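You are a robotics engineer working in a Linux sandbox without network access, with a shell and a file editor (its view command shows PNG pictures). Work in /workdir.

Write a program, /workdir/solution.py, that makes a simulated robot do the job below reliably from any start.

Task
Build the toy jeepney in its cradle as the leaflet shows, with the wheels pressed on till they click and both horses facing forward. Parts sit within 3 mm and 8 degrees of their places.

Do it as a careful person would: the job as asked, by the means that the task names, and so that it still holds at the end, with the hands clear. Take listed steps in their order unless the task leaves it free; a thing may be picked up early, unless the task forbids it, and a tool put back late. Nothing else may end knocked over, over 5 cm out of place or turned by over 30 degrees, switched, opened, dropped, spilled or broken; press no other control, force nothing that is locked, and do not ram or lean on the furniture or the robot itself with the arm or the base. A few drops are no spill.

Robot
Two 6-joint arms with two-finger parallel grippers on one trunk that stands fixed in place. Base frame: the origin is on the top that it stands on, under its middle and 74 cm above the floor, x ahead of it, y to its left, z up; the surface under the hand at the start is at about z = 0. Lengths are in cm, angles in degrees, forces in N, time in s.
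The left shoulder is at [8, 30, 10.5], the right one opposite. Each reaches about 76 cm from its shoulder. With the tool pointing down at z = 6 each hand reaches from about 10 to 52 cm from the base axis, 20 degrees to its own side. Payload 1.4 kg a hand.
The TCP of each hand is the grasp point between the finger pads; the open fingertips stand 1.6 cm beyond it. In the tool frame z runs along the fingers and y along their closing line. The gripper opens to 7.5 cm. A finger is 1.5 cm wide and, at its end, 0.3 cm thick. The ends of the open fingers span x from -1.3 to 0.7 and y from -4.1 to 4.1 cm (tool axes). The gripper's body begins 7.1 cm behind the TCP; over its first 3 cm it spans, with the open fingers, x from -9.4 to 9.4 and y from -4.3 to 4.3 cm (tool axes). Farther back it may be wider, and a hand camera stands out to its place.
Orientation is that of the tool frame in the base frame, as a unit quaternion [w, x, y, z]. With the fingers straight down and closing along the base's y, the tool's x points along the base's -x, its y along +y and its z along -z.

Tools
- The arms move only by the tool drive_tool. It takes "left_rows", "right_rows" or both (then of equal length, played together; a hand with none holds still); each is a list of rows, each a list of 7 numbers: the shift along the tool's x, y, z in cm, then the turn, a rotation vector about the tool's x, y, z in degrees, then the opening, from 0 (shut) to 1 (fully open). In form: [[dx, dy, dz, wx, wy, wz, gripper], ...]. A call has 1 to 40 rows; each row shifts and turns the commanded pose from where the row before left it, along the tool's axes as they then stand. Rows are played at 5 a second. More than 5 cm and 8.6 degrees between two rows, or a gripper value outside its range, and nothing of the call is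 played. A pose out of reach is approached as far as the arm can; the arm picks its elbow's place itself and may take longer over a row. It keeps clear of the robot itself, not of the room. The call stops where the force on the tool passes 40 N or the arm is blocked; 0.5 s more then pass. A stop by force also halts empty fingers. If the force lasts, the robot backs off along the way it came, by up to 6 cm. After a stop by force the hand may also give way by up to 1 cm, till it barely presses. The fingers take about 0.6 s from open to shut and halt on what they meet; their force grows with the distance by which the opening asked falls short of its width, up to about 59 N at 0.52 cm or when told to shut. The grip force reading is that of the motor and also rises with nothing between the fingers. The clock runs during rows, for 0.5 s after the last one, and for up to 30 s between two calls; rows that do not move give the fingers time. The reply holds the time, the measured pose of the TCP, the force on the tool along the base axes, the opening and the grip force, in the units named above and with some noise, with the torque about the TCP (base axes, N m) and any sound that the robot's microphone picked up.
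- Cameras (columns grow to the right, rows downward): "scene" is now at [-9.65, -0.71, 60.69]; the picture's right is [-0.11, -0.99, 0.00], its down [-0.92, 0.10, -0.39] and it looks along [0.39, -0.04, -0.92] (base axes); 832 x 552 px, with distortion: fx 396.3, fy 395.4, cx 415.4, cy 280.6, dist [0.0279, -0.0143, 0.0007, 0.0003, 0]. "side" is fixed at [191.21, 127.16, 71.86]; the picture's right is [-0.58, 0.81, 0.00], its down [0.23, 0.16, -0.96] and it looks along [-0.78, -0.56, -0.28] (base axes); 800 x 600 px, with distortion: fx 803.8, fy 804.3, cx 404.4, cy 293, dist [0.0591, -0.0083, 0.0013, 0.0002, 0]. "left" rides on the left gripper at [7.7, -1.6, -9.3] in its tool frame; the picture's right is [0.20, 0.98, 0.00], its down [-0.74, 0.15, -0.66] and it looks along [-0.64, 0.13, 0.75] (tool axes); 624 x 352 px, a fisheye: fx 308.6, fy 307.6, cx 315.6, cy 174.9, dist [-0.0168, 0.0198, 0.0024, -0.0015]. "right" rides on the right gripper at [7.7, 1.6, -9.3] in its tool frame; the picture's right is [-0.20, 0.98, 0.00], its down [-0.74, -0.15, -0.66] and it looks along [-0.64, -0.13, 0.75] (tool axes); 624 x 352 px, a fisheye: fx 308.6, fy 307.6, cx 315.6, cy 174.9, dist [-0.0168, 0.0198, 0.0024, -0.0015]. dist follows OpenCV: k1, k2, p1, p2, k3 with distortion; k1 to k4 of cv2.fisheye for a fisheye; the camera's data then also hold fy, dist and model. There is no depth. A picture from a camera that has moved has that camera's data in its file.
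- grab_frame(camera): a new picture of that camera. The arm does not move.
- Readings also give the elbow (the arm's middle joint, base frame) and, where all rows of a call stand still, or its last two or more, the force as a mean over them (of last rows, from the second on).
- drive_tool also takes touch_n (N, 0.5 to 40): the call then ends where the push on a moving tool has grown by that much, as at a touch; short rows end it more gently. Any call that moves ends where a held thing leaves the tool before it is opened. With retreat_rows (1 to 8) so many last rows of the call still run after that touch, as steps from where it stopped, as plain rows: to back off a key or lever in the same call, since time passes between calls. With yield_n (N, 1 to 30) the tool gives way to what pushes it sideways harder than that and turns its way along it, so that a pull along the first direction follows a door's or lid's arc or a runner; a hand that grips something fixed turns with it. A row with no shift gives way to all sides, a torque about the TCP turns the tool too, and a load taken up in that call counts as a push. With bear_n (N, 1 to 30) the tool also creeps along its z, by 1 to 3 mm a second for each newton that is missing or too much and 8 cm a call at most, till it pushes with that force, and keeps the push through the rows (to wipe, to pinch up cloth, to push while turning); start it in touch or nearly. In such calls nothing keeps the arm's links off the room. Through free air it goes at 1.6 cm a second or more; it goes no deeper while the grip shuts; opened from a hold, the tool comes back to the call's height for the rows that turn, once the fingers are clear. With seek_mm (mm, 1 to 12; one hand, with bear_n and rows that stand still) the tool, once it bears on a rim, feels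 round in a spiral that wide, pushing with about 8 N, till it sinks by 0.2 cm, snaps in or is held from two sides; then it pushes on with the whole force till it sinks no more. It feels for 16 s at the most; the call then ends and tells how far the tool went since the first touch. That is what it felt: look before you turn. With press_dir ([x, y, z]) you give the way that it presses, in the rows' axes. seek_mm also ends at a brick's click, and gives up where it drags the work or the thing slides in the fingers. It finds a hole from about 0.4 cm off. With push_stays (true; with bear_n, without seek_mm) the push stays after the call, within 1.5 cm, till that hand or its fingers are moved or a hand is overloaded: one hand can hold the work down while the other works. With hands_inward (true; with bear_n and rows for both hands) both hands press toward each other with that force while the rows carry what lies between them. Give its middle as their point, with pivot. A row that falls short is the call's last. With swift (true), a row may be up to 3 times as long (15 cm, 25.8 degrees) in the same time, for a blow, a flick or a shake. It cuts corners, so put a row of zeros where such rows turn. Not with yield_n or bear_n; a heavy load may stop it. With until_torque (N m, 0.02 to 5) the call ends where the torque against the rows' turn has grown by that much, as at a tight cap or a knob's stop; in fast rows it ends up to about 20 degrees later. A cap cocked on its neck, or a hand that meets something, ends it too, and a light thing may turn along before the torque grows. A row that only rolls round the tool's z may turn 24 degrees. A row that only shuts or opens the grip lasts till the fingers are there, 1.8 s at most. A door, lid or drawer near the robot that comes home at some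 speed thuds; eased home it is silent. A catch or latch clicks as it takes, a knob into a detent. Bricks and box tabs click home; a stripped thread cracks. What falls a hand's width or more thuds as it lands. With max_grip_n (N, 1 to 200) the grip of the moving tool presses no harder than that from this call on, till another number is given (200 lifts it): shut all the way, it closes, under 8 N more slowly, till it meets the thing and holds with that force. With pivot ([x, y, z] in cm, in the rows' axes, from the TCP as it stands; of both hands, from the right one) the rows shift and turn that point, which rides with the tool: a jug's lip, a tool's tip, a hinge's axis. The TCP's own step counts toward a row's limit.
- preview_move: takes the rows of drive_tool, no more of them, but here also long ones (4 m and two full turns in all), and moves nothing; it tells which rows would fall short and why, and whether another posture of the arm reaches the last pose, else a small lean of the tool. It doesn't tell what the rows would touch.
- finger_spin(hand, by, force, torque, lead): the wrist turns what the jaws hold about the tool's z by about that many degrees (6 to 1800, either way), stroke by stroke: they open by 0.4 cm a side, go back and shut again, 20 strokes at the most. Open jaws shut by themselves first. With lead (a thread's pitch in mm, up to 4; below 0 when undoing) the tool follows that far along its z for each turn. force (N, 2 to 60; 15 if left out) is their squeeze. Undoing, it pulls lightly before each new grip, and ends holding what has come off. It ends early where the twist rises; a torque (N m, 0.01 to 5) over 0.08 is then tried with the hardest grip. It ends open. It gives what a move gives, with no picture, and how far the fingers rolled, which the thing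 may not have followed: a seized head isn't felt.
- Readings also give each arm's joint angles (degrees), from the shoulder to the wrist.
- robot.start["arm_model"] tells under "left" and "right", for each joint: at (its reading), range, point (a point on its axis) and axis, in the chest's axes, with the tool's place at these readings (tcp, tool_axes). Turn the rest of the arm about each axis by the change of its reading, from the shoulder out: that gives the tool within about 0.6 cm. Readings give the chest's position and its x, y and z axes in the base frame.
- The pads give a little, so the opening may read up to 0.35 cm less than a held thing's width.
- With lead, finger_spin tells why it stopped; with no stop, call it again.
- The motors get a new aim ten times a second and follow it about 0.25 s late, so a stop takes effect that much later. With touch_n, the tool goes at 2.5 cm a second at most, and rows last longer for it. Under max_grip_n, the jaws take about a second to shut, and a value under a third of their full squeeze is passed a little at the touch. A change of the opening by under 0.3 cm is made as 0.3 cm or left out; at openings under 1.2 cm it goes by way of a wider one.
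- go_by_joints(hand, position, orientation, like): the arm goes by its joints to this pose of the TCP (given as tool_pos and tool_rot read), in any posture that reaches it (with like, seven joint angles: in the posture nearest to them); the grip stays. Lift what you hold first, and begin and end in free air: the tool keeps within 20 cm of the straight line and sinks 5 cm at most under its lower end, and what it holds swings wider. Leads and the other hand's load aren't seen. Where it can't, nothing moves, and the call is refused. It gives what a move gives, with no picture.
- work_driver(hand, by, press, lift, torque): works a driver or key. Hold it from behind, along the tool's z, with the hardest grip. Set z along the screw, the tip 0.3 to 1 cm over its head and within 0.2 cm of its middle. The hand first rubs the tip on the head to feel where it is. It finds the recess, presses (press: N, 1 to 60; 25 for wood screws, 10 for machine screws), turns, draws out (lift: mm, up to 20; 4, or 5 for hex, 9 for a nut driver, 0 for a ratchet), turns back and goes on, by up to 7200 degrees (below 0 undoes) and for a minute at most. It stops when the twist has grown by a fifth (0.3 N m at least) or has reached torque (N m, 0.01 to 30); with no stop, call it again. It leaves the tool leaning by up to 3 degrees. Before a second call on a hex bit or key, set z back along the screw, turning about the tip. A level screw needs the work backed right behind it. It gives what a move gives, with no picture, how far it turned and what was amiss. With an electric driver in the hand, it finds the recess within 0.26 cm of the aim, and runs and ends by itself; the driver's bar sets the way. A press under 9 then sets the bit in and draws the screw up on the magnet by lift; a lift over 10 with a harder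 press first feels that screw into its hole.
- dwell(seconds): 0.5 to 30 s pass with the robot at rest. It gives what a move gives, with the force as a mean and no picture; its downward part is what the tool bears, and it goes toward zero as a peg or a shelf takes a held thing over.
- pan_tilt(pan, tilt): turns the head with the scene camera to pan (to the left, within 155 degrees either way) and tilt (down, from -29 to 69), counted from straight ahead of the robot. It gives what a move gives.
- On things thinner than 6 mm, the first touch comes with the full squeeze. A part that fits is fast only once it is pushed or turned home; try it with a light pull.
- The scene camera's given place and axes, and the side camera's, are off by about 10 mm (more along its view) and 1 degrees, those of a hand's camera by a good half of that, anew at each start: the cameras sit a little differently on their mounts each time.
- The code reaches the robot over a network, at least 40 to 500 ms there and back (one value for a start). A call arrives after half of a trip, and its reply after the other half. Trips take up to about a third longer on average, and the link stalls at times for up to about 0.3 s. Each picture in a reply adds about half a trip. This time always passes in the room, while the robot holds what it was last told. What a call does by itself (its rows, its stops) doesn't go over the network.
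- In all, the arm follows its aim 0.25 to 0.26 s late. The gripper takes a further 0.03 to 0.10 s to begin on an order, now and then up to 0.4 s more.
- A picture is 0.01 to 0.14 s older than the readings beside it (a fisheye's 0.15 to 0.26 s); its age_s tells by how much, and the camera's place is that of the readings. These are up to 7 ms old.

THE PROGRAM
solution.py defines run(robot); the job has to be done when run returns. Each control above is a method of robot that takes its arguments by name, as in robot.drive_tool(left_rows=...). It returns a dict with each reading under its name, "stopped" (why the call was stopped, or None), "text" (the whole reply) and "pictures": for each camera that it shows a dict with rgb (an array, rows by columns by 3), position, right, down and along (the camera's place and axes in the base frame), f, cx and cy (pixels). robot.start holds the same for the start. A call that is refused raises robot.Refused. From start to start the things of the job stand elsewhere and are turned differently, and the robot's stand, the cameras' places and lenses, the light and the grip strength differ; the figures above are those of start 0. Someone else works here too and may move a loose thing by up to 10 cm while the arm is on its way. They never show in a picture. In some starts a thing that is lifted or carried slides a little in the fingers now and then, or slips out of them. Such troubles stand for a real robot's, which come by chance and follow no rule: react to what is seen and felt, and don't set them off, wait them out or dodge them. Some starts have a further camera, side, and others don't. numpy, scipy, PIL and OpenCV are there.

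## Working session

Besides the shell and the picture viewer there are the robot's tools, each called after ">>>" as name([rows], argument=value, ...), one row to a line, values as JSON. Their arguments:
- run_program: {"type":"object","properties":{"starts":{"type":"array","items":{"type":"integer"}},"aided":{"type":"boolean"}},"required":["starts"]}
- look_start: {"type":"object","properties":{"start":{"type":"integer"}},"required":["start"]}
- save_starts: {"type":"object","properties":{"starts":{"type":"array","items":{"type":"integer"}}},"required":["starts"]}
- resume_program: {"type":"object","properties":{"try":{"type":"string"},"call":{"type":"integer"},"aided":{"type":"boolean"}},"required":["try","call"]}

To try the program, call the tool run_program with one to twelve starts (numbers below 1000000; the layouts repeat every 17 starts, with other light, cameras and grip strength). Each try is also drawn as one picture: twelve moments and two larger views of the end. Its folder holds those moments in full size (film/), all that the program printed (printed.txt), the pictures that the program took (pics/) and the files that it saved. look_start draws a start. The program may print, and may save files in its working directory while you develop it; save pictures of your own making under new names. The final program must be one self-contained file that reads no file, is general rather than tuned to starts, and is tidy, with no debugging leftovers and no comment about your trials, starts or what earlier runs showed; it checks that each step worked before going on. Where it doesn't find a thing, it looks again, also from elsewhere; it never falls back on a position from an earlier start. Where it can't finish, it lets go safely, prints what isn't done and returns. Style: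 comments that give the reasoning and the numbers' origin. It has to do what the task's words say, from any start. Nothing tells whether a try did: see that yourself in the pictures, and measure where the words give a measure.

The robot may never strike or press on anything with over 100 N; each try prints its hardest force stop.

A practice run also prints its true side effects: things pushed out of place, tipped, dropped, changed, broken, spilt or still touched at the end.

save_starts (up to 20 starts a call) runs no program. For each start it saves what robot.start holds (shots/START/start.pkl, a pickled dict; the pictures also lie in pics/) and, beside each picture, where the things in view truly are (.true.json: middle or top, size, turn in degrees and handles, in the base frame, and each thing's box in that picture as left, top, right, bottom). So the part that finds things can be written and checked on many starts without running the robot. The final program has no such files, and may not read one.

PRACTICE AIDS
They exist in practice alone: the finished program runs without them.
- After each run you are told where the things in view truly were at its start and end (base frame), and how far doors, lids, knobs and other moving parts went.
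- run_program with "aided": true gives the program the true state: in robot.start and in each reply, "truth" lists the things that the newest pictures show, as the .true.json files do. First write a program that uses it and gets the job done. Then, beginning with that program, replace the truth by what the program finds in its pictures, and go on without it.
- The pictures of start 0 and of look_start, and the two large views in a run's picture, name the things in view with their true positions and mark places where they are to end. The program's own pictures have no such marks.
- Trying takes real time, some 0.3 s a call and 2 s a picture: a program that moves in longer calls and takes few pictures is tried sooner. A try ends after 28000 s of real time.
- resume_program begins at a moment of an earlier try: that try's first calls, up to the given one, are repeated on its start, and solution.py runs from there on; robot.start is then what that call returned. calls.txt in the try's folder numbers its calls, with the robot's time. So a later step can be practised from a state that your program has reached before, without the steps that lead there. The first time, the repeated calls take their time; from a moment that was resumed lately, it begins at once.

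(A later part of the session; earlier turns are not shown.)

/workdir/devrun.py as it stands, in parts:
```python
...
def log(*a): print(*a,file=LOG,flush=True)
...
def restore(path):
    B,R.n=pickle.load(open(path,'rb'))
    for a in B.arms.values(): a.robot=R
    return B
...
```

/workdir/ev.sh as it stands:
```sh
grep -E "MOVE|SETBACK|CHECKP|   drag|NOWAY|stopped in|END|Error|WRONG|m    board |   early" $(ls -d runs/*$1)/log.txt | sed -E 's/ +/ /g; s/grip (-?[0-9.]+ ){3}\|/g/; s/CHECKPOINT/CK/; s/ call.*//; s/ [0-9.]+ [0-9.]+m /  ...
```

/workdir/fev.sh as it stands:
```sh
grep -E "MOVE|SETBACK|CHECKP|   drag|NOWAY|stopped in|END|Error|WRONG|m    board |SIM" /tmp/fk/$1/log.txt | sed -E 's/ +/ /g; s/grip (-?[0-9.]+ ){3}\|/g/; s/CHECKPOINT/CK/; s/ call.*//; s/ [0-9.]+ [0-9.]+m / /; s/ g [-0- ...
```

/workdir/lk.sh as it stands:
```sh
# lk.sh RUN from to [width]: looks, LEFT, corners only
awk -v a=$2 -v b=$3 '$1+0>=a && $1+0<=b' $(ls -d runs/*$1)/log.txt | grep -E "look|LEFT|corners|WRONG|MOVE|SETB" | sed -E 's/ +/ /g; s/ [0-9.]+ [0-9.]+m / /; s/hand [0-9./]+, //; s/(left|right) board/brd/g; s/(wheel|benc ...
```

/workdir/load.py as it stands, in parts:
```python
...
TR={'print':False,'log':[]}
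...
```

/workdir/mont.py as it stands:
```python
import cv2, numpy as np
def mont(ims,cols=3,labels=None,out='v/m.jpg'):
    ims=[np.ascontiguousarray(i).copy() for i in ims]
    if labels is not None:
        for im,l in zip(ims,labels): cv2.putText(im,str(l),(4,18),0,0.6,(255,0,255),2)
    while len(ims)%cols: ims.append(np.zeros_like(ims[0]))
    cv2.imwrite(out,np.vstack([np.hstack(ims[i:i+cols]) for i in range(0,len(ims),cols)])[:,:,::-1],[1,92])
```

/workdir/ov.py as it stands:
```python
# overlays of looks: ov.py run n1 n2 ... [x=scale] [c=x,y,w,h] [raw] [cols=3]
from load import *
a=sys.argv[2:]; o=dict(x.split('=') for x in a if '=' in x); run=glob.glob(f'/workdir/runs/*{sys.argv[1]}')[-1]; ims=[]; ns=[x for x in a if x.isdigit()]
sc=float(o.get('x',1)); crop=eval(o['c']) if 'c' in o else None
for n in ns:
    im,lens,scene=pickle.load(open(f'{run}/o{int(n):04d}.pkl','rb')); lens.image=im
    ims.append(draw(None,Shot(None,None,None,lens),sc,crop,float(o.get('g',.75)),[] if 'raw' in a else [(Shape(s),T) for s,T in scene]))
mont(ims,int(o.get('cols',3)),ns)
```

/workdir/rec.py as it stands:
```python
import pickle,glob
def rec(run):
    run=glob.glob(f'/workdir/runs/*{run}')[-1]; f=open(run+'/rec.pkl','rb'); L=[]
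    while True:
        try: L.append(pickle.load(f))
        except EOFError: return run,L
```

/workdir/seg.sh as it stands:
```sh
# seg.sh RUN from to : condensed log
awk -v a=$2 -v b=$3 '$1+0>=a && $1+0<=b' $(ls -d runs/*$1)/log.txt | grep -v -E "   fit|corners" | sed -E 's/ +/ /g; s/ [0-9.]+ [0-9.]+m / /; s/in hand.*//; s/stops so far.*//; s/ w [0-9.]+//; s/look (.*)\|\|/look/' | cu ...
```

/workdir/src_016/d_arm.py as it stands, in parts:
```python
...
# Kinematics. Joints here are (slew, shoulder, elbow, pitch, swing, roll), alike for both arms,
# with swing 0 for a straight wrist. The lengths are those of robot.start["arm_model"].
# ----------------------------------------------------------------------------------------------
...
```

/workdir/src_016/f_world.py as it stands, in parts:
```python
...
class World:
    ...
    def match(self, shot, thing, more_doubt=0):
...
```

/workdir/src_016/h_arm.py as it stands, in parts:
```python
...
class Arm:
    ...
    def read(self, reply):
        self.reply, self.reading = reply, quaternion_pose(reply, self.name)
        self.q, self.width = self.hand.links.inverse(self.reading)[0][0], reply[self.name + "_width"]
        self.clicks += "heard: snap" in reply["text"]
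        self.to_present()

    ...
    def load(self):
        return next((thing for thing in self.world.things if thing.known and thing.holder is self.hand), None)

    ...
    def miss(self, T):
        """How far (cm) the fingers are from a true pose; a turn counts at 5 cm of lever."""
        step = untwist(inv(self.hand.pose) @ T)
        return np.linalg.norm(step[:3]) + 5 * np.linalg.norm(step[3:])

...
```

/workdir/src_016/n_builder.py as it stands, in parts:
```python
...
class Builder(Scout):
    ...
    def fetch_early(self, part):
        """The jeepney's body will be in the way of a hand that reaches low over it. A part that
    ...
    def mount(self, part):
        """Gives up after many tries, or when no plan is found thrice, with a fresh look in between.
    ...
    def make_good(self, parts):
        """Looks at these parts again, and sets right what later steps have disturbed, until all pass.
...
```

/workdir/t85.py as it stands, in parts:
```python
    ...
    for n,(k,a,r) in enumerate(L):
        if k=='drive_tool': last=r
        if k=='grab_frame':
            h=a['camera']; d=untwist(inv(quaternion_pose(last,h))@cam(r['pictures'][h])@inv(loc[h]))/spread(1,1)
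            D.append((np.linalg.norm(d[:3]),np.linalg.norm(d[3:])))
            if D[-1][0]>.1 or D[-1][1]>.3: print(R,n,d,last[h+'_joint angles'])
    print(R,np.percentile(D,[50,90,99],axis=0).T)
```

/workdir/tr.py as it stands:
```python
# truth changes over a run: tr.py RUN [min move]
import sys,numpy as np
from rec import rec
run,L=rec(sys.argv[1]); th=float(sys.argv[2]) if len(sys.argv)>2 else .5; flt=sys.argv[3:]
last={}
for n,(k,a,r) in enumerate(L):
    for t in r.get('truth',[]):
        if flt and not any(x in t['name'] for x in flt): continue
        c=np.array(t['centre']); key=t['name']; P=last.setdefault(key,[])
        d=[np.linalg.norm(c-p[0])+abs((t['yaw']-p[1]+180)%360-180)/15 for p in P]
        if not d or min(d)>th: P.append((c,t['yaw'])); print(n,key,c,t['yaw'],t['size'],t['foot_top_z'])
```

View /workdir/v/m.jpg

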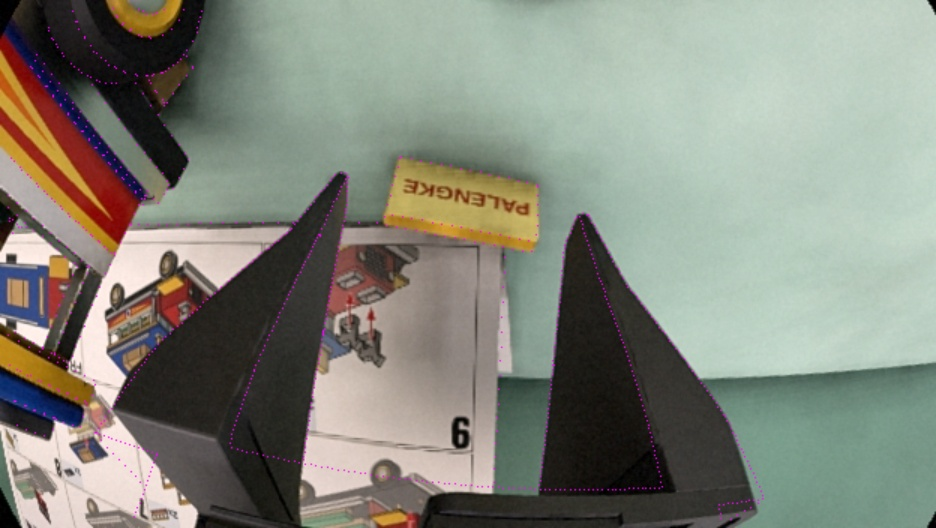

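```bash
cd /workdir && export OMP_NUM_THREADS=1 OPENBLAS_NUM_THREADS=1 && cat > t86.py <<'E'
from load import *
from rec import rec
import re
for d in sorted(glob.glob('runs/01[456]_start*')):
    run,L=rec(d[5:]); log=open(d+'/log.txt').read().split('\n'); last=L[0][2]
    if d.endswith('016_start108'): print(np.array(last['arm_model']['left']['range']).T)
    for n,(k,a,r) in enumerate(L):
        if k=='drive_tool': last=r
        if k=='grab_frame':
            j=last[a['camera']+'_joint angles']
            if j[3]<25:
                l=[x for x in log if re.match(rf' *{n} .*look',x)]
                print(d[5:],n,j[1],j[3],j[4],re.sub(r'.*look|\|\|.*','',l[0])[:110] if l else '')
E
python t86.py
```

```text
014_start70 45 54.7 20.9 83.5  hand 0.88/0.2/669, chassis 0.76/1.7/393, bench 0.74/1.2/163, left board 0.84/0.7/355 
014_start71 182 78.6 23.2 12.0  bench! 0.01/0.3/828 
014_start71 185 60.8 18.3 63.5  hand 0.75/0.2/826, left board 0.59/3.7/484 
014_start71 221 64.2 20.1 56.2  hand 0.90/0.2/609, wheel 0.73/4.6/229, chassis 0.56/0.7/167, bench 0.57/1.8/430, left board 0.81/3.1/253, ben
014_start71 226 70.4 22.4 50.0  hand 0.90/0.2/600, chassis! 0.15/0.6/67, wheel! 0.02/0.2/42, bench 0.52/0.9/392, left board 0.72/3.0/461, ben
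014_start71 229 60.4 24.7 69.2  hand 0.87/0.2/586, chassis 0.57/1.0/649, bench 0.65/0.9/185, left board 0.79/2.4/686, bench 0.74/1.9/416 
014_start71 238 71.9 22.2 58.7  hand 0.72/0.3/619, bench 0.58/0.7/296, left board 0.58/2.9/693, bench 0.68/3.1/554 
014_start72 178 71.1 21.2 52.6  hand 0.88/0.2/635, bench 0.56/0.6/293, left board 0.53/0.9/321 
014_start72 396 66.0 20.6 65.9  hand 0.84/0.3/545, horse! 0.32/1.4/54, left board 0.67/1.8/728 
014_start76 164 56.1 23.2 74.9  hand 0.92/0.4/694, bench 0.75/1.7/223, left board 0.91/0.9/404 
014_start76 172 67.2 20.9 65.1  hand 0.89/0.2/785, bench 0.74/1.1/256, left board 0.79/0.9/386 
014_start76 189 65.6 19.2 78.2  hand 0.83/0.3/639, chassis 0.63/0.9/638, bench 0.67/2.3/162, wheel 0.65/0.8/63, left board 0.74/1.9/838, wind
014_start76 196 66.1 23.7 72.3  hand 0.52/0.8/661, chassis 0.59/0.7/397, wheel 0.54/1.3/132, wheel! 0.21/0.9/78, windscreen 0.43/1.1/158, lef
014_start79 145 70.5 24.7 36.3  hand 0.65/0.5/697, bench! 0.21/0.6/316, bonnet! 0.26/2.0/519 
014_start82 159 68.3 19.1 66.1  hand 0.78/0.5/720, bench 0.71/1.7/254, left board 0.99/1.1/102, bonnet 0.52/3.1/490 
014_start82 192 48.9 21.9 85.9  hand 0.83/0.2/896, chassis 0.70/1.6/118, bench 0.88/0.4/59, left board 0.89/0.8/183, windscreen 0.79/0.5/274 
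015_start100 125 61.9 18.6 65.2  hand 0.89/0.2/714, bench 0.83/2.9/241 
015_start87 465 64.9 24.1 64.9  hand 0.73/0.4/625, horse! 0.32/2.8/84, left board 0.72/0.9/751 
015_start93 181 68.2 20.5 64.0  hand 0.86/0.4/675, bench 0.64/1.9/259, left board 0.85/0.9/351 
016_start102 390 53.9 22.8 78.7  hand 0.79/0.4/515, right board 0.64/1.1/528, horse 0.59/1.3/46 
016_start105 177 74.0 23.4 56.4  hand 0.58/0.4/665, wheel 0.48/3.6/283, chassis! 0.08/0.2/177, bench 0.67/1.2/289, left board 0.55/3.1/596, be
[[-148.  -88.    0.    2.  -88.    2. -118.]
 [ 173.  118.    0.  175.   88.  178.  118.]]
016_start108 302 64.6 17.3 79.7  hand 0.62/0.4/961, panel! 0.12/1.1/198, chassis! 0.06/1.1/174, roof! 0.08/2.1/177, sign 0.66/5.6/286 
016_start108 319 54.3 21.5 82.0  hand 0.83/0.1/813, roof! 0.02/3.0/212, sign! 0.02/0.6/86, left board 0.55/2.3/412 
016_start111 163 55.9 24.6 86.5  hand 0.79/0.8/721, wheel 0.77/2.0/123, chassis 0.75/2.3/86, left board 0.69/1.7/827, windscreen 0.65/1.0/187 
016_start115 152 73.1 24.5 62.5  hand 0.64/0.3/686, bench 0.69/1.1/300, left board 0.88/1.2/696, bench 0.90/0.9/192 
016_start115 189 58.9 19.1 77.0  hand 0.91/0.3/651, chassis 0.67/0.9/378, wheel 0.56/1.6/350, bench 0.91/0.6/40, bench 0.88/2.1/379 
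```

```bash
cd /workdir && cat src/m_seat.py; bash ev.sh 016_start114; bash seg.sh 016_start114 188 215 170
```

```text
# ----------------------------------------------------------------------------------------------
# Bringing a held part into its seat. The play there is 1.5 mm, and friction leaves the arm about
# as far from where it is sent. So the part pecks at the seat, and each miss improves the next aim.
# ----------------------------------------------------------------------------------------------
def likeliest_hole(misses, sight, across, play):
    """The offset to try next, given those at which the part has met the rim; `across` projects onto
    the ways in which it can miss. Pictures err by 1 mm, and by 1.5 mm more along the line of sight."""
    errors = np.random.default_rng(0).standard_t(4, (250, 4))
    spots = (0.1 * errors[:, :3] + 0.15 * errors[:, 3:] * sight) @ across
    spots = np.vstack([sign * spots[np.linalg.norm(spots, axis=1) < 0.5] for sign in SIDES])
    chance = np.prod(1 - 0.9 * ramp(cdist(spots, misses @ across), 1.3 * play, 0.7 * play), axis=1)
    return spots[(ramp(cdist(spots, spots), 1.6 * play, 0.4 * play) @ chance).argmax()]


# How high the rim or the pegs stand over a seat, if not the 0.72 cm of most slots.
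SEAT_DEPTH = {"roof": 0.55, "sign": 0.6, "bench": 0.82, "bonnet": 0.82}


class Seating:
    def __init__(self, arm, seat):
        self.arm, self.seat, self.part, self.way = arm, seat, arm.load, unit(way_out_of(seat))
        self.on_axle = abs(self.way @ UP) < 0.5
        self.depth, self.play = (1.05, 0.19) if self.on_axle else (SEAT_DEPTH.get(self.part.kind, 0.72), 0.15)
        self.above = max(self.depth + 0.35, 1.1)
        self.aside, self.misses, self.lead, self.hovers = np.zeros(3), [], None, False
        # The camera sees a panel edge-on and can't tell well where its ends are. So it goes in toe
        # first, slides up to the slot's end and then lowers its heel, as one does by hand.
        on_chassis = seat.holder is not None and seat.holder.kind == "chassis"
        self.toe_first = on_chassis and self.part.kind == "panel"
        self.toe = toe = np.array([7.46 * np.sign(self.part.local[0, 0]) * self.toe_first, 0, 0])
        self.heel_up = shift(toe - 0.5 * unit(toe)) @ pose(rot(3 * DEG * np.cross(UP, unit(toe)))) @ shift(-toe)
        # Such a panel can't miss lengthwise, and nor can the roof.
        lengthwise = seat_pose(seat)[:3, 0] * (on_chassis and self.part.kind in ("panel", "roof"))
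        self.across = np.eye(3) - np.outer(self.way, self.way) - np.outer(lengthwise, lengthwise)

    def aim(self, gap, stance=None):
        """The tool's pose with the part `gap` cm short of its seat."""
        stance = self.heel_up if stance is None else stance
        return shift(gap * self.way + self.aside) @ seat_pose(self.seat) @ stance @ inv(self.part.local)

    def offset(self, q):
        """From the seat to the part, with the arm in this posture."""
        return apply(self.arm.hand.pose_at(q) @ self.part.local, self.toe) - apply(seat_pose(self.seat), self.toe)

    @property
    def short(self):
        return self.offset(self.arm.q) @ self.way

    def lower(self, to, stance=None):
        """Goes down in short steps, so as not to press hard on a rim. Gives how short it ends."""
        arm = self.arm
        for _ in range(6):
            before, step = self.short, min(self.short - to, 0.33)
            if step < 0.12 or self.way @ arm.force > 12:
                break
            arm.glide(self.aim(before - step, stance), 0.2)
            trace("seated", self, arm, self.seat)
            if before - self.short < step / 3:
                break
        return self.short

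    def lifted(self):
        """Commands that draw the part straight out and bring it over the present aim."""
        out = shift((self.above - self.short) * self.way) @ self.arm.hand.pose
        return [self.arm.command_for(T, self.lead) for T in (out, self.aim(self.above))]

    def hover(self):
        """Brings the part to rest over the present aim, and notes the arm's lead in free air."""
        self.arm.settle(self.aim(self.above - 0.05), 0.11)
        self.lead, self.hovers = self.arm.lead, True
        trace("hover", self, self.arm, self.seat)

    def peck(self):
        """One try; True if the part has gone home. Half of the arm's error at the rim is taken to
        come back the next time: the rest is chance."""
        arm, rise, self.hovers = self.arm, [self.arm.command] if self.hovers else self.lifted(), False
        arm.play(rise + between_poses(rise[-1], arm.command_for(self.aim(self.depth - 0.45), self.lead), 0.17, 1))
        trace("peck", self, arm, self.seat)
        met, error, way = arm.q, arm.lead - self.lead, self.way @ arm.reading[:3, :3]
        seems_in = not self.on_axle and self.short < self.depth - 0.1
        if self.press() if self.on_axle else seems_in and self.go_home():
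            return True
        self.misses.append(met)
        self.lead += 0.5 * (error - np.r_[way * (error[:3] @ way), 0, 0, 0])
        sight = unit(seat_pose(self.seat)[:3, 3] - arm.hand.camera.pose[:3, 3])
        self.aside = likeliest_hole(np.array([self.offset(q) for q in self.misses]), sight, self.across, self.play)
        if seems_in:        # where the tool was held up, the robot may have taken back its command
            arm.play(self.lifted())
            self.hover()
        return False

    def go_home(self):
        """Lowers the part to the bottom; False if it is held up, or has slid off the rim."""
        arm = self.arm
        if self.toe_first:
            if self.lower(0.2) > 0.47:
                return False
            slide = arm.line_to(shift(seat_pose(self.seat)[:3, :3] @ unit(self.toe) * 0.8) @ arm.hand.pose, 0.25)
            arm.play(slide + arm.line_to(self.aim(0.25, shift(0.3 * unit(self.toe))), 0.2, slide[-1]))
            trace("seated", self, arm, self.seat)
        # Where the part has met the rim, that tells its height better than the pictures do.
        rim = max((self.offset(q) @ self.way for q in self.misses), default=0)
        if self.lower(-0.05, np.eye(4)) > np.clip(max(rim - 0.45, self.depth - 0.42), 0.22, 0.45):
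            return False
        astray = self.part.pose[:3, 3] - seat_pose(self.seat)[:3, 3] - self.aside
        if np.linalg.norm(astray @ self.across) > 0.5:
            return False
        if not self.toe_first:
            self.centre(self.aim(self.short + 0.1))
            trace("seated", self, arm, self.seat)
        return True

    def centre(self, T):
        """On its way down, friction leads the arm up to 2 mm aside. That is made up before letting go:
        nothing stops the roof lengthwise, and the play of parts that sit on other parts adds up."""
        middle = apply(self.part.local, self.part.shape.centre)
        for _ in range(5 if self.part.kind == "roof" else 2):
            if np.linalg.norm((apply(T, middle) - apply(self.arm.hand.pose, middle))[:2]) > 0.07:
                self.arm.glide(T, 0.2)

    def press(self):
        """Pushes a wheel along its axle, harder and harder, until it is heard to click. Grip and cradle
        give 0.3 mm a newton or more; a wheel that stays shorter than that has missed the axle's tip,
        and a harder push would only tilt the chassis."""
        arm, unloaded, clicks = self.arm, self.arm.reading, self.arm.clicks
        for newtons, within in ((10, 0.25), (16, 0.15), (22, 0), (28, -0.15), (34, 0)):
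            stopped = arm.lean(newtons, -self.way, unloaded)
            trace("press", newtons, self.short, untwist(inv(unloaded) @ arm.reading) / spread(1, 1))
            if stopped or arm.clicks > clicks or not -1.2 < self.short < within:
                break
        arm.relax()
        return arm.clicks > clicks
[0] 18 wheel L 0.5 >chassis;[1] 38 wheel L 2.6 >chassis;[2] 74 wheel L 1.2 >chassis;[3] 98 wheel L 0.9 >chassis;[4] 120 bench L 0.2 >chassis;[5] 145 bench L 2.2 >chassis;[6] 167 windscreen L 1.0 >chassis; 175 board 0.00 ;[7] 188 bonnet L 5.0 sk -0 -0 10 >chassis; 204 l rows 4 lag 0.00 0.00 0.00 | 0.0 0.0 0.0 F 0 -1 1 w 5.74 stopped in row 4 (left hand; 204 ! the arm was stopped; 204 bonnet L 10.9 sk 10 180 0 >table; 213 bonnet L 8.8 >chassis;[8] 251 early sign 0.00 0.00; 251 early horse 0.00 0.00; 251 early horse 0.00 0.00; 251 panel L 0.1 >chassis;[9] 270 panel L 0.1 >chassis;[10] 300 WRONG windscreen; 300 windscreen L 7.2 sk 15 0 -2 >chassis; 329 roof L 5.3 >table; 349 roof L 0.3 >chassis; 374 ! the roof does not sit right; 374 roof L 1.5 >chassis;[11] 387 sign L 2.0 >roof;[12] 409 horse L 2.3 >bonnet;[13] 450 horse L 1.6 >bonnet; 475 ! the horse does not sit right; 475 horse L 9.0 >bonnet;[14]END real 4451.346533060074 cpu 323.317822291;
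 188 look true -4.4 0.1 7.9 yaw 0 err 0.01 -0.05 -0.09
 188 LEFT windscreen -0.02 0.03 -0.04 | 0.1 0.7 0.0
 188 MOVE bonnet left cost 5.0 grip 1.90 0.00 3.20 | 0.0 180.0 0.0 skew -0 -0 10 to chassis
 189 l rows 25 lag 0.29 -0.14 0.04 | 0.1 0.0 -0.4 F -1 -3 -1 
 190 look true 2.6 28.8 2.0 yaw -172 err 0.09 0.07 -0.04
 191 l rows 3 lag 0.35 -0.03 0.19 | -0.2 0.1 -0.2 F -0 -1 1 
 192 look true 2.6 28.8 2.0 yaw -172 err 0.09 0.07 -0.03
 193 l rows 4 lag 0.30 0.04 0.26 | -0.2 0.4 -0.5 F -1 0 1 
 194 look true 2.6 28.8 2.0 yaw -172 err 0.09 0.07 -0.02
 195 l rows 5 lag 0.33 0.00 0.20 | 0.1 0.5 -0.1 F -1 -1 1 
 196 l rows 2 lag 0.32 -0.02 0.08 | -0.3 0.4 0.1 F 1 4 3 
 196 gripped 5.74 of 5.46 off -0.02 0.11 0.19 | 0.1 0.0 -0.5
 197 l rows 4 lag 0.35 -0.08 -0.17 | -0.2 0.4 0.1 F -1 -1 -3 
 198 look true 2.8 28.6 3.2 yaw -175 err 0.04 0.06 0.01
 199 l rows 37 lag -0.14 0.05 0.08 | 0.0 0.2 0.2 F 1 -0 1 
 200 look true -8.8 -0.0 11.5 yaw 0 err -0.18 -0.03 -0.07
 201 l rows 7 lag -2.67 -1.27 0.70 | 5.3 -6.1 0.9 F -4 3 18 
 202 look true -11.3 1.3 9.4 yaw 2 err 0.10 0.25 -0.10 CHASSIS z 4.2
 203 l rows 4 lag -2.60 -1.35 0.48 | 5.3 -7.0 1.4 F -10 9 29 
 204 l rows 4 lag 0.00 0.00 0.00 | 0.0 0.0 0.0 F 0 -1 1 stopped in row 4 (left hand): the force on the tool passed its limit at 43 N (the readings are from after the stop
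 204 SETBACK the arm was stopped
 204 MOVE bonnet left cost 10.9 grip 2.13 0.02 3.00 | 10.2 179.6 0.1 skew 10 180 0 to table
 205 l rows 19 lag -0.55 0.24 1.31 | -1.7 0.7 -1.3 F 1 0 1 
 206 look true -20.8 -47.4 5.5 yaw 22 err -0.59 0.51 -0.06 CHASSIS z 4.2
 207 l rows 6 lag 0.12 -0.12 -0.11 | -0.2 -0.1 0.1 F -0 -1 0 
 208 l rows 3 lag 0.20 -0.10 -0.19 | -0.2 -0.1 0.2 F -2 4 0 
 208 seated 0.08 -0.03 0.66 | -0.1 -0.0 0.1 
 209 l rows 3 lag 0.12 0.03 -0.13 | -0.2 -0.1 0.2 F -0 6 -0 
 209 seated -0.10 -0.11 0.38 | 0.1 0.1 0.0 
 210 l rows 3 lag 0.13 0.03 -0.06 | 0.0 -0.2 0.3 F -1 -4 1 
 210 seated 0.01 0.01 0.12 | 0.2 0.0 0.0 
 211 l rows 3 lag 0.10 -0.03 0.17 | 0.0 -0.5 0.3 F 1 -4 7 
 211 seated -0.04 0.06 0.04 | 0.1 0.3 0.0 
 212 l rows 8 lag 0.08 0.13 -0.33 | -0.1 -0.6 0.3 F -0 1 -2 
 213 look true -20.3 -47.2 2.0 yaw 24 err -0.69 0.55 0.02 CHASSIS z 4.2
 213 LEFT bonnet -0.07 0.05 0.07 | -0.1 0.2 0.2
 213 MOVE bonnet left cost 8.8 grip 1.90 0.00 3.20 | 0.0 180.0 0.0 skew 0 0 0 to chassis
 214 l rows 3 lag 0.16 0.03 -0.26 | -0.0 -0.4 -0.1 F -0 3 -2 
 215 look true -20.3 -47.2 2.0 yaw 24 err -0.71 0.54 0.03 CHASSIS z 4.2
```

```bash
cd /workdir && export OMP_NUM_THREADS=1 OPENBLAS_NUM_THREADS=1 && SRC=src_016 python ov.py 016_start114 194 198 200 202 cols=2; bash lk.sh 016_start114 190 206; cat > t87.py <<'E'
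from load import *
from rec import rec
run,L=rec(sys.argv[1])
for n in range(int(sys.argv[2]),int(sys.argv[3])+1):
    k,a,r=L[n]
    if k=='drive_tool':
        h='left' if 'left_rows' in a else 'right'
        print(n,r['clock'],r[h+'_tool_pos'],r[h+'_joint angles'],r[h+'_ft_force'],r[h+'_torque'],r[h+'_width'],r['stopped'] or '')
E
python t87.py 016_start114 195 205; python tr.py 016_start114 0.3 chassis
```

```text
 190 look ch 0.45/0.4/676, bonnet 0.78/2.0/649, || true 2.6 28.8 2.0 yaw -172 err 0.09 0.07 -0.04
 192 look ch 0.42/0.6/532, bonnet 0.64/1.6/975, || true 2.6 28.8 2.0 yaw -172 err 0.09 0.07 -0.03
 194 look ch 0.41/1.2/478, wheel! 0.11/0.4/42, bonnet 0.61/3.8/1155, || true 2.6 28.8 2.0 yaw -172 err 0.09 0.07 -0.02
 198 look ch 0.42/0.4/460, bonnet 0.57/3.1/1346, || true 2.8 28.6 3.2 yaw -175 err 0.04 0.06 0.01
 200 look ch 0.68/0.5/226, bonnet 0.81/0.3/1340, || true -8.8 -0.0 11.5 yaw 0 err -0.18 -0.03 -0.07
 202 look ws! 0.07/2.7/270, ch 0.46/1.8/108, bench! 0.05/0.1/20, bonnet 0.72/0.2/1200, || true -11.3 1.3 9.4 yaw 2 err 0.10 0.25 -0.10 CHASSIS z 4.2
 204 SETBACK the arm was stopped
 204 MOVE bonnet left cost 10.9 grip 2.13 0.02 3.00 | 10.2 179.6 0.1 skew 10 180 0 to table
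 206 look ch 0.58/0.8/345, bonnet 0.78/0.7/1305, roof 0.70/1.2/1055 || true -20.8 -47.4 5.5 yaw 22 err -0.59 0.51 -0.06 CHASSIS z 4.2
195 390.0 [26.59, 63.01, 3.16] [-64.1, 24.8, 0.0, 95.7, 60.3, 89.7, 114.1] [-1.0, -1.3, 1.2] [-0.03, 0.03, -0.05] 7.41 
196 391.4 [26.6, 62.98, 3.04] [-64.0, 24.6, 0.0, 96.4, 59.6, 89.7, 114.5] [1.2, 4.3, 2.7] [-0.11, 0.08, -0.04] 5.74 
197 393.0 [26.58, 62.91, 4.29] [-64.0, 23.8, 0.0, 94.6, 62.3, 89.7, 114.5] [-0.6, -0.6, -3.4] [0.0, 0.02, 0.01] 5.74 
199 404.8 [19.44, 34.73, 12.4] [-13.7, -19.0, 0.0, 120.6, 79.1, 89.6, -20.4] [0.8, -0.5, 1.4] [0.04, 0.04, 0.03] 5.74 
201 408.6 [17.27, 36.31, 9.96] [-13.9, -18.0, 0.0, 127.3, 76.4, 96.8, -19.8] [-3.6, 2.6, 17.8] [0.45, -0.65, 0.36] 5.74 
203 413.5 [17.2, 36.38, 9.68] [-14.0, -17.2, 0.0, 127.7, 76.1, 96.9, -19.2] [-9.8, 8.8, 28.8] [0.91, -1.14, 0.78] 5.74 
204 415.1 [17.08, 36.65, 9.78] [-14.1, -17.4, 0.0, 127.7, 76.2, 98.3, -18.2] [0.4, -0.6, 0.7] [0.07, 0.07, 0.04] 5.74 stopped in row 4 (left hand): the force on the tool passed its limit at 43 N (the readings are from after the stop); the commanded pose is now the measured one
205 434.5 [7.57, -11.0, 6.73] [81.7, 29.8, 0.0, 79.9, 70.1, 90.0, 96.7] [0.8, 0.2, 0.8] [0.05, -0.06, -0.06] 5.74 
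0 jeepney chassis [26.1 35.   3.8] 0.0 [27.0, 9.2, 3.6] [2.0, 5.6]
201 jeepney chassis [26.1 35.3  4.2] 0.0 [27.0, 9.2, 3.6] [1.5, 6.8]
```

View /workdir/v/m.jpg

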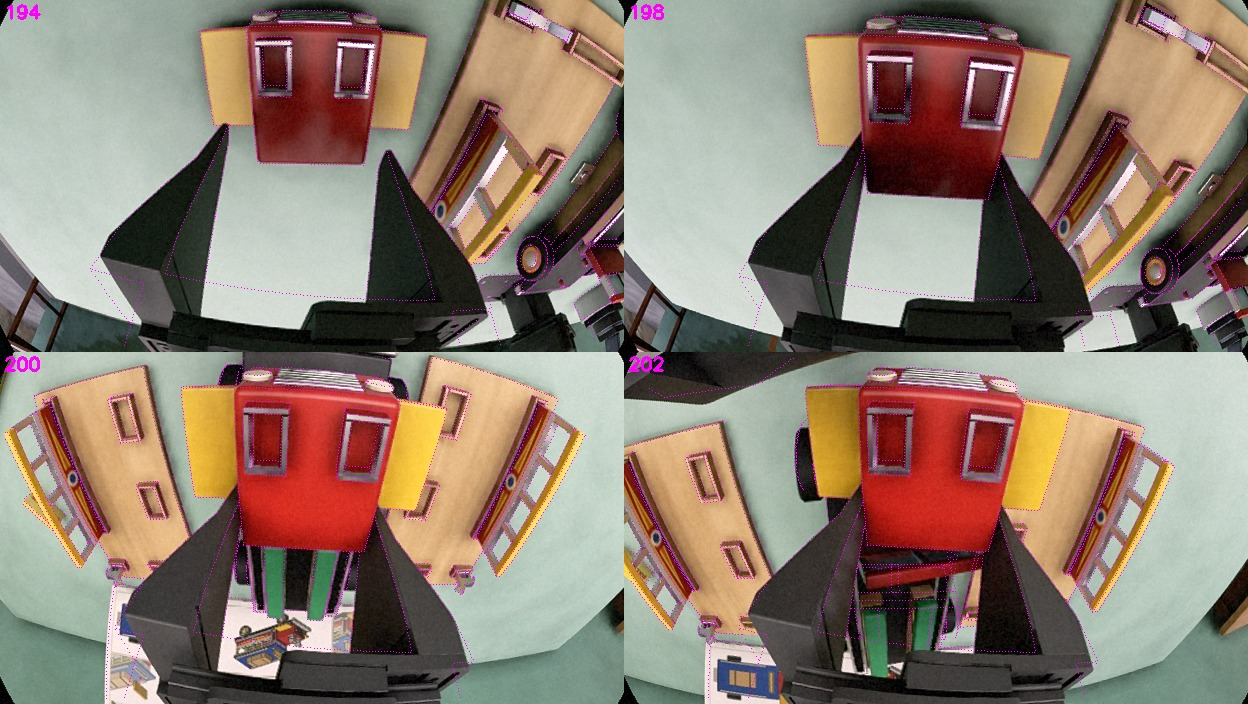

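```bash
cd /workdir && export OMP_NUM_THREADS=1 OPENBLAS_NUM_THREADS=1 && cat > t88.py <<'E'
"""miss after each glide, by caller, in a replay"""
from devrun import *
import devrun,re,inspect
run=glob.glob(f'/workdir/runs/*{sys.argv[1]}')[-1]; os.makedirs('/tmp/rp2',exist_ok=True)
cks=[(int(c),k) for k,c in re.findall(r'CHECKPOINT (\d+) call (\d+)',open(run+'/log.txt').read())]
n0,k0=cks[0]
class Done(BaseException): pass
class P:
    class Refused(Exception): pass
    def __init__(s):
        s.f=open(run+'/rec.pkl','rb'); s.start=pickle.load(s.f)[2]; s.t0=time.time(); s.truth={}; s.clock=0
        for _ in range(n0): pickle.load(s.f)
    def __getattr__(s,k):
        if k.startswith('__') or k=='ch': raise AttributeError(k)
        def call(**a):
            try: kk,aa,r=pickle.load(s.f); s.n+=1
            except EOFError: raise Done
            if kk!=k or set(a)!=set(aa): print('DIVERGED at',s.n); raise Done
            s.truth=r.get('truth',s.truth); return r
        return call
devrun.R=R=P(); devrun.LOG=open('/dev/null','w'); os.chdir('/tmp/rp2'); TR['hook']=lambda w,*a:None
B=restore(f'{run}/ck_{k0}.pkl'); _g=Arm.glide
def glide(s,T,pace=1.0):
    before=s.miss(T); r=_g(s,T,pace); st=inspect.stack()
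    print('G',sys.argv[1],R.n,st[1].function,st[1].lineno,st[2].function,f'{before:.2f} {s.miss(T):.2f}',flush=True); return r
Arm.glide=glide; parts=list(B.seats)
try:
    for part in parts[int(k0):]:
        if part is parts[8]:
            for small in parts[-3:]: B.fetch_early(small)
        B.mount(part)
    B.make_good(parts[6:])
except Done: pass
E
(for r in 105 115 102 113 118; do SRC=src_016 python t88.py 016_start$r; done > /tmp/glides.txt 2>&1 &) ; bash ev.sh 016_start115; bash seg.sh 016_start115 362 392 170;  python t87.py 016_start115 372 379
```

```text
[0] 18 wheel L 0.6 >chassis;[1] 38 wheel L 3.2 >chassis;[2] 60 wheel L 0.6 >chassis;[3] 80 wheel L 0.9 >chassis;[4] 103 bonnet L 7.0 >table; 124 drag 8.28 73.96 52.54 3.04 -8.56 -2.79 0.00 0.11 -0.71 3.05 -0.90 -2.49 1.52; 130 ! out of reach; 130 drag 7.16 72.41 54.47 2.91 -7.54 -4.92 0.00 2.53 -0.50 3.01 -0.57 -2.51 1.48; 141 bench L 12.4 sk 9 -0 1 >table; 162 bench L 0.6 >chassis;[5] 187 bench L 7.0 sk -15 0 5 >chassis;[6] 224 windscreen L 0.5 >chassis; 231 board 0.65 ;[7] 244 bonnet L 5.5 >table; 263 bonnet L 0.5 >chassis;[8] 281 early sign 3.45 3.45; 281 early horse 0.00 0.00; 281 early horse 0.65 0.65; 281 panel L 0.5 >chassis;[9] 304 panel L 2.5 sk -8 0 3 >chassis;[10] 332 roof L 2.7 >chassis;[11] 358 sign L 22.1 >table; 377 l rows 8 lag 0.00 0.00 0.00 | 0.0 0.0 0.0 F -2 -1 1 w 5.89 stopped in row 2 (left han; 378 sign L 12.7 >roof;[12] 399 horse L 0.2 >bonnet;[13] 419 horse L 2.8 >bonnet;[14]END real 4046.423394203186 cpu 401.801805564;
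 362 look true -15.1 -9.5 0.4 yaw 197 err -0.06 -0.02 -0.06
 363 l rows 4 lag -0.11 -0.47 0.28 | 0.3 -0.3 0.1 F 0 1 2 
 364 look true -15.1 -9.5 0.4 yaw 197 err -0.07 -0.01 -0.07
 365 l rows 5 lag -0.17 -0.39 0.17 | 0.2 -0.3 0.1 F 0 1 2 
 366 l rows 2 lag -0.19 -0.38 0.14 | 0.3 -0.1 0.3 F -2 0 3 
 366 gripped 5.09 of 5.12 off 0.03 -0.11 0.15 | -0.1 -0.2 -0.2
 367 l rows 5 lag -0.19 -0.44 0.11 | 0.4 -0.1 0.3 F -0 -0 -3 
 368 look true -15.2 -9.5 1.8 yaw 179 err -0.04 -0.00 0.01
 369 l rows 12 lag 0.11 -0.53 0.20 | 0.2 0.2 -0.0 F 1 0 2 
 370 look true -25.1 4.9 3.1 yaw 161 err -0.04 0.02 -0.01
 371 l rows 4 lag 0.14 -0.51 0.26 | 0.3 -0.1 -0.3 F -0 -1 1 
 372 l rows 3 lag 0.21 -0.51 0.21 | 0.3 0.1 -0.1 F 0 -0 1 
 372 seated -0.78 -0.02 -0.07 | -0.2 0.2 -0.0 
 373 l rows 3 lag 0.22 -0.40 0.13 | 0.3 0.3 0.0 F -0 0 2 
 373 seated -0.38 0.11 -0.03 | -0.2 0.2 -0.0 
 374 l rows 3 lag 0.25 -0.40 0.19 | 0.3 0.6 0.3 F -0 -1 0 
 374 seated -0.11 -0.01 -0.03 | -0.3 0.3 0.1 
 375 l rows 3 lag 0.25 -0.35 0.40 | 0.4 0.5 0.2 F 3 -0 8 
 375 seated 0.01 0.05 -0.01 | 0.1 -0.1 -0.1 
 376 l rows 3 lag 0.25 -0.26 0.62 | 0.5 0.1 -0.1 F -1 -4 21 
 376 seated 0.14 0.10 -0.00 | 0.3 -0.4 -0.1 
 377 l rows 8 lag 0.00 0.00 0.00 | 0.0 0.0 0.0 F -2 -1 1 stopped in row 2 (left hand): the force on the tool passed its limit at 40 N (the readings are from after the sto
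 378 look true -25.3 4.2 0.4 yaw 38 err 0.03 0.02 -0.12
 378 LEFT sign 0.05 0.10 -0.08 | 0.1 -0.7 -0.5
 378 MOVE sign left cost 12.7 grip -1.63 0.00 2.06 | 0.0 120.0 -0.0 skew 0 0 0 to roof
 379 l rows 29 lag 0.17 -0.12 -0.09 | 0.2 -0.1 -0.3 F -0 -2 -0 
 380 look true -25.3 4.2 0.4 yaw 38 err 0.05 0.02 -0.12
 381 l rows 3 lag 0.00 -0.27 0.08 | 0.2 -0.1 -0.1 F -0 -1 1 
 382 look true -25.3 4.2 0.4 yaw 38 err 0.04 0.03 -0.11
 383 l rows 4 lag -0.07 -0.21 0.04 | 0.4 -0.2 0.2 F -2 -4 -0 
 384 look true -25.3 4.2 0.4 yaw 38 err 0.02 0.04 -0.08
 385 l rows 5 lag 0.18 -0.16 0.05 | 0.4 0.1 -0.0 F -2 1 2 
 386 l rows 2 lag 0.06 -0.05 0.05 | 0.3 -0.1 0.1 F -1 -3 0 
 386 gripped 5.09 of 5.12 off -0.13 -0.14 -0.00 | 0.1 -0.1 0.1
 387 l rows 5 lag 0.11 0.01 -0.20 | 0.2 -0.1 -0.1 F 0 0 -2 
 388 look true -25.1 4.5 1.6 yaw 192 err -0.01 -0.05 -0.02
 389 l rows 27 lag -0.20 0.21 0.21 | -0.3 0.0 0.1 F -1 1 2 
 390 look true -4.4 -0.1 15.3 yaw 180 err 0.04 -0.14 -0.06
 391 l rows 4 lag -0.14 0.08 0.20 | -0.2 -0.4 0.2 F -0 1 0 
 392 look true -3.8 0.3 14.0 yaw 180 err -0.03 -0.01 -0.04
372 832.0 [27.76, 41.96, 2.58] [-19.3, 2.0, 0.0, 125.8, 53.1, 89.4, -75.4] [0.0, -0.1, 1.1] [0.01, 0.07, 0.0] 5.09 
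373 833.4 [27.62, 41.94, 2.18] [-19.3, 2.1, 0.0, 126.6, 52.2, 89.5, -75.4] [-0.5, 0.0, 2.1] [-0.02, 0.04, 0.01] 5.09 
374 834.7 [27.72, 42.0, 1.91] [-19.4, 2.7, 0.0, 126.8, 51.5, 89.5, -75.5] [-0.4, -1.4, 0.5] [0.01, 0.08, 0.03] 5.09 
375 836.0 [27.67, 41.99, 1.8] [-19.2, 2.6, 0.0, 127.2, 51.1, 89.8, -75.5] [3.2, -0.1, 8.5] [-0.14, 0.2, 0.06] 5.09 
376 837.4 [27.63, 41.97, 1.68] [-19.0, 2.8, 0.0, 127.3, 50.9, 90.1, -75.4] [-1.1, -3.5, 21.0] [-0.14, -0.37, -0.05] 5.09 
377 838.4 [27.61, 41.99, 1.62] [-19.0, 2.9, 0.0, 127.4, 50.8, 90.2, -75.4] [-2.0, -1.1, 1.0] [0.02, 0.02, -0.04] 5.89 stopped in row 2 (left hand): the force on the tool passed its limit at 40 N (the readings are from after the stop); the commanded pose is now the measured one
379 875.2 [27.02, 44.22, 10.73] [-58.4, 9.3, 0.0, 108.8, 77.3, 65.4, 61.9] [-0.5, -1.5, -0.2] [0.09, 0.02, -0.04] 6.31 
```

```bash
cd /workdir && bash ev.sh 016_start118; bash seg.sh 016_start118 40 66 150; bash lk.sh 016_start118 335 362 200; bash seg.sh 016_start105 62 76 200
```

```text
[0] 31 wheel L 0.6 >chassis;[1] 57 wheel L 4.6 >chassis; 65 ! the wheel sits in the fingers otherwise than planned; 65 wheel L 9.8 sk -122 122 11 >left board; 74 wheel L 6.5 >chassis;[2] 93 wheel L 0.5 >chassis;[3] 113 wheel L 1.1 >chassis;[4] 133 bench L 5.3 sk -16 0 3 >chassis;[5] 154 drag 5.50 79.29 28.60 2.60 -6.43 6.29 0.00 0.90 2.16 2.61 -1.77 -1.30 1.09; 167 bench L 11.3 sk 8 -0 6 >table; 194 bench L 1.1 >chassis;[6] 216 windscreen L 2.3 >chassis; 223 board 3.01 1.36 -25.00 10.00 1.38 0.00 10.00 1.40 25.00 10.00;[7] 245 bonnet L 8.1 >chassis;[8] 269 early sign 1.77 4.76; 269 sign L 7.8 sk 3 -0 4 >table; 291 early horse 0.00 0.00; 291 early horse 1.44 2.81; 291 horse L 10.4 >table; 313 panel L 0.5 >chassis;[9] 332 panel L 0.5 >chassis;[10]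 358 WRONG windscreen; 358 windscreen L 2.5 >chassis; 385 roof R 5.5 >table; 406 roof L 0.5 >chassis;[11] 435 sign L 1.6 >roof;[12] 456 horse L 0.2 >bonnet;[13] 473 horse L 0.2 >bonnet;[14]END real 4154.532016515732 cpu 423.319460146;
 40 l rows 5 lag -0.00 -0.06 -0.26 | 0.1 -0.2 -0.1 F 1 2 -3 
 41 look true -9.5 15.7 4.1 yaw -3 err -0.18 -0.04 0.05
 42 l rows 5 lag -0.14 -0.03 -0.15 | -0.3 -0.2 -0.4 F 5 0 -0 
 43 look true -8.6 6.9 3.6 yaw -5 err -0.05 -0.01 0.03
 44 l rows 3 lag -0.08 -0.06 -0.09 | 0.1 -0.1 -0.2 F -1 -0 -1 
 45 look true -9.0 6.7 3.1 yaw -4 err 0.00 -0.06 -0.01
 46 l rows 2 lag -0.01 -0.09 -0.13 | 0.1 0.1 0.2 F 5 0 0 
 47 l rows 2 lag 0.01 -0.00 -0.07 | 0.2 0.3 0.4 F 3 1 0 
 48 l rows 2 lag 0.07 -0.00 0.00 | 0.1 0.2 0.3 F 2 0 0 
 48 hover -0.02 1.41 0.07 | -0.1 -0.1 -0.1 
 49 l rows 7 lag 0.31 -0.03 -0.15 | -0.0 0.4 -0.4 F 5 2 -1 
 49 peck 0.02 0.84 -0.16 | 0.4 -0.1 -0.6 aim 0.00 0.00 0.00 
 50 l rows 3 lag 1.41 0.29 -0.32 | -0.5 3.9 -0.3 F 1 4 -1 
 50 press 10 0.63 0.22 0.10 -0.01 -0.42 -0.18 -0.00
 51 l rows 2 lag 0.17 0.00 -0.14 | -0.0 0.6 -0.1 F -1 1 -2 
 52 l rows 8 lag 0.03 -0.06 -0.15 | 0.4 0.2 -0.2 F 4 1 1 
 52 peck -0.04 0.56 0.05 | -0.0 0.4 -0.2 aim -0.01 -0.00 0.12 
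 53 l rows 4 lag 0.92 0.37 -0.26 | -0.6 2.3 -0.1 F 2 3 -1 
 53 press 10 -0.21 0.75 0.09 -0.07 -0.09 1.95 -0.02
 54 l rows 6 lag 3.72 1.47 -0.82 | -2.6 9.4 0.9 F 14 11 4 heard: snap
 54 press 16 -0.62 1.19 0.09 -0.02 -0.44 1.04 -0.89
 55 l rows 4 lag 0.36 0.05 -0.02 | 0.0 0.8 0.4 F -4 4 -0 
 56 l rows 8 lag 0.10 0.01 -0.29 | 0.3 0.5 0.0 F 0 0 -2 
 57 look hand 0.85/0.5/637, chassis 0.65/1.3/967, wheel 0.98/1.1/202, left board 0.68/0.5/696, sign 0.78/1.8/95 
 57 MOVE wheel left cost 4.6 grip 0.00 0.25 0.87 | -122.0 122.0 10.7 skew 0 0 0 to chassis
 58 l rows 5 lag -0.00 0.14 0.08 | -0.4 0.3 0.4 F -9 2 -2 
 59 look true -1.2 15.1 3.0 yaw -5 err 0.17 -0.05 -0.00
 60 l rows 4 lag -0.06 0.05 0.07 | 0.0 0.0 0.3 F -8 0 -2 
 61 look true -1.2 15.1 3.0 yaw -5 err 0.17 -0.07 0.00
 62 l rows 5 lag -0.17 -0.01 -0.21 | 0.4 -0.2 -0.1 F 11 -1 1 
 63 l rows 2 lag -0.09 0.02 0.01 | 0.1 0.2 0.1 F -5 0 -1 
 63 gripped 4.28 of 4.36 off -0.02 0.05 0.07 | -0.1 -0.1 0.2
 64 l rows 4 lag 0.06 0.13 0.02 | 0.1 0.3 0.1 F -9 1 -2 
 65 look true -1.1 15.2 4.8 yaw -7 err 0.12 0.04 -0.11
 65 SETBACK the wheel sits in the fingers otherwise than planned
 65 MOVE wheel left cost 9.8 grip 0.01 0.06 0.64 | -121.6 122.0 11.0 skew -122 122 11 to left board
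 66 l rows 5 lag -0.03 -0.10 -0.14 | 0.3 -0.3 0.3 F 6 0 1 
 336 look ch! 0.34/0.9/465, bonnet 0.92/1.1/169, ws! 0.31/2.7/117, panel 0.63/0.8/374 || true -8.1 22.2 3.9 yaw 2 err 0.15 -0.02 -0.02
 340 look ch 0.35/0.6/463, bonnet 0.92/0.9/133, ws 0.35/2.2/77, panel 0.62/0.7/400, || true -7.9 22.2 5.5 yaw 2 err 0.14 0.01 -0.06
 342 look panel 0.69/0.7/583, ch 0.36/1.2/141, panel 0.60/0.4/402, horse 0.70/0.9/48 || true 4.5 3.7 10.7 yaw 0 err 0.01 -0.08 -0.07
 344 look panel 0.68/0.9/642, ch 0.39/1.1/90, panel 0.58/0.4/401, horse 0.68/0.6/52 || true 4.4 3.5 9.4 yaw 0 err -0.01 -0.01 0.00
 352 look panel 0.68/0.8/553, ch 0.38/0.3/110, wheel! 0.31/1.1/55, panel 0.76/0.7/234, horse 0.71/0.3/49 || true 4.2 3.6 7.9 yaw 0 err 0.01 0.03 -0.03
 352 LEFT panel 0.00 0.11 0.01 | 0.5 -0.1 -0.0
 352 corners -0.03 -0.01 0.06 0.07 0.07 -0.02 -0.00 | 0.35 0.35 0.42 0.42 0.08 0.09 0.03 | -0.00 0.08
 354 look bonnet 0.77/1.9/532, panel 0.51/0.6/226, ch 0.38/1.1/170, ws 0.59/2.0/279, || true -3.9 0.1 7.9 yaw 0 err -0.04 -0.06 0.01
 354 LEFT ws -0.04 -0.01 0.10 | -0.5 9.7 -0.7
 354 corners 0.49 0.35 0.19 0.05 -0.07 1.39 -0.10 | 0.33 0.32 0.34 0.33 0.10 0.14 0.16 | 0.47 0.02
 356 look bonnet 0.70/2.1/726, panel 0.70/1.3/351, panel 0.62/0.7/288, ch 0.40/1.6/235, ws 0.64/1.3/291 || true -3.9 0.1 7.9 yaw 0 err -0.01 -0.03 -0.07
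 356 LEFT ws -0.00 0.03 0.02 | -0.1 9.4 -0.2
 356 corners 0.22 0.19 -0.08 -0.11 -0.01 1.35 -0.03 | 0.14 0.15 0.15 0.15 0.05 0.07 0.07 | 0.50 0.04
 358 look bonnet 0.60/1.1/650, ch! 0.29/0.9/489, ws 0.55/1.1/249, sign 0.93/1.4/40 || true -3.9 0.1 7.9 yaw 0 err 0.01 -0.04 -0.11
 358 LEFT ws 0.01 0.02 -0.02 | -0.1 9.6 -0.3
 358 corners 0.10 0.07 -0.20 -0.23 -0.01 1.37 -0.04 | 0.08 0.08 0.08 0.08 0.04 0.07 0.05 | 0.52 0.03
 358 WRONG ws
 358 MOVE ws left cost 2.5 grip 0.00 -0.40 5.81 | -116.4 116.4 20.5 skew 0 0 0 to ch
 360 look panel 0.69/2.2/1212, panel 0.59/0.8/842, bonnet 0.58/1.2/584, ch 0.48/1.5/372, bench! 0.31/0.9/165, ws 0.49/1.5/154 || true -3.9 0.1 7.9 yaw 0 err -0.03 -0.04 -0.07
 362 look panel 0.65/1.7/1261, panel 0.62/0.9/806, bonnet 0.61/1.3/581, bench! 0.22/0.9/214, ch 0.47/0.3/361, ws 0.42/1.5/154 || true -3.9 0.1 7.9 yaw 0 err -0.05 -0.04 -0.06
 62 l rows 3 lag 0.17 0.05 0.17 | -0.1 0.2 0.4 F 1 0 2 
 62 seated -0.00 0.03 0.44 | -0.1 -0.2 -0.0 
 63 l rows 3 lag 0.25 0.18 0.26 | -0.1 0.3 0.3 F 2 -1 8 
 63 seated 0.14 0.04 0.24 | 0.1 0.0 -0.1 
 64 l rows 3 lag 0.31 0.29 0.44 | -0.3 0.6 0.4 F 2 2 10 
 64 seated 0.13 -0.01 0.11 | 0.2 -0.2 0.0 
 65 l rows 3 lag 0.44 0.40 0.66 | -0.3 0.8 0.6 F 4 2 17 
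 65 seated 0.12 0.03 0.04 | 0.3 -0.1 0.2 
 66 l rows 8 lag 0.03 0.06 -0.19 | -0.2 0.1 0.1 F -1 0 -3 
 67 look true -8.1 -45.1 3.1 yaw 165 err -0.08 -0.25 0.07
 67 LEFT windscreen 0.07 0.11 0.11 | 0.0 0.1 0.0
 67 MOVE wheel left cost 3.5 grip 0.00 0.05 0.90 | -127.3 127.3 0.0 skew 0 0 0 to chassis
 68 l rows 27 lag -0.02 0.10 0.09 | -0.3 0.2 -0.0 F -10 0 -2 
 69 look true -4.1 10.5 3.0 yaw -20 err 0.01 0.01 -0.04
 70 l rows 2 lag 0.95 0.48 -0.12 | -1.2 2.7 -0.2 F -12 0 -4 
 71 look true -4.1 10.5 3.0 yaw -20 err 0.01 -0.00 -0.04
 72 l rows 3 lag 0.00 0.00 0.00 | 0.0 0.0 0.0 F 8 0 0 
 72 SETBACK the arm was stopped
 72 MOVE wheel left cost 12.3 grip 0.19 -0.39 0.70 | -111.1 119.3 46.0 skew 0 0 0 to left board
 73 l rows 10 lag -0.53 -0.37 0.46 | 0.1 -1.9 -1.0 F 5 -2 1 
 74 look true -4.1 10.5 3.0 yaw -20 err -0.00 0.01 -0.03
 75 l rows 2 lag -0.57 -0.29 0.55 | 0.1 -2.2 -1.2 F 4 -2 1 
 76 l rows 4 lag -0.47 -0.34 0.73 | 0.4 -1.7 -0.4 F -1 -1 1 
```

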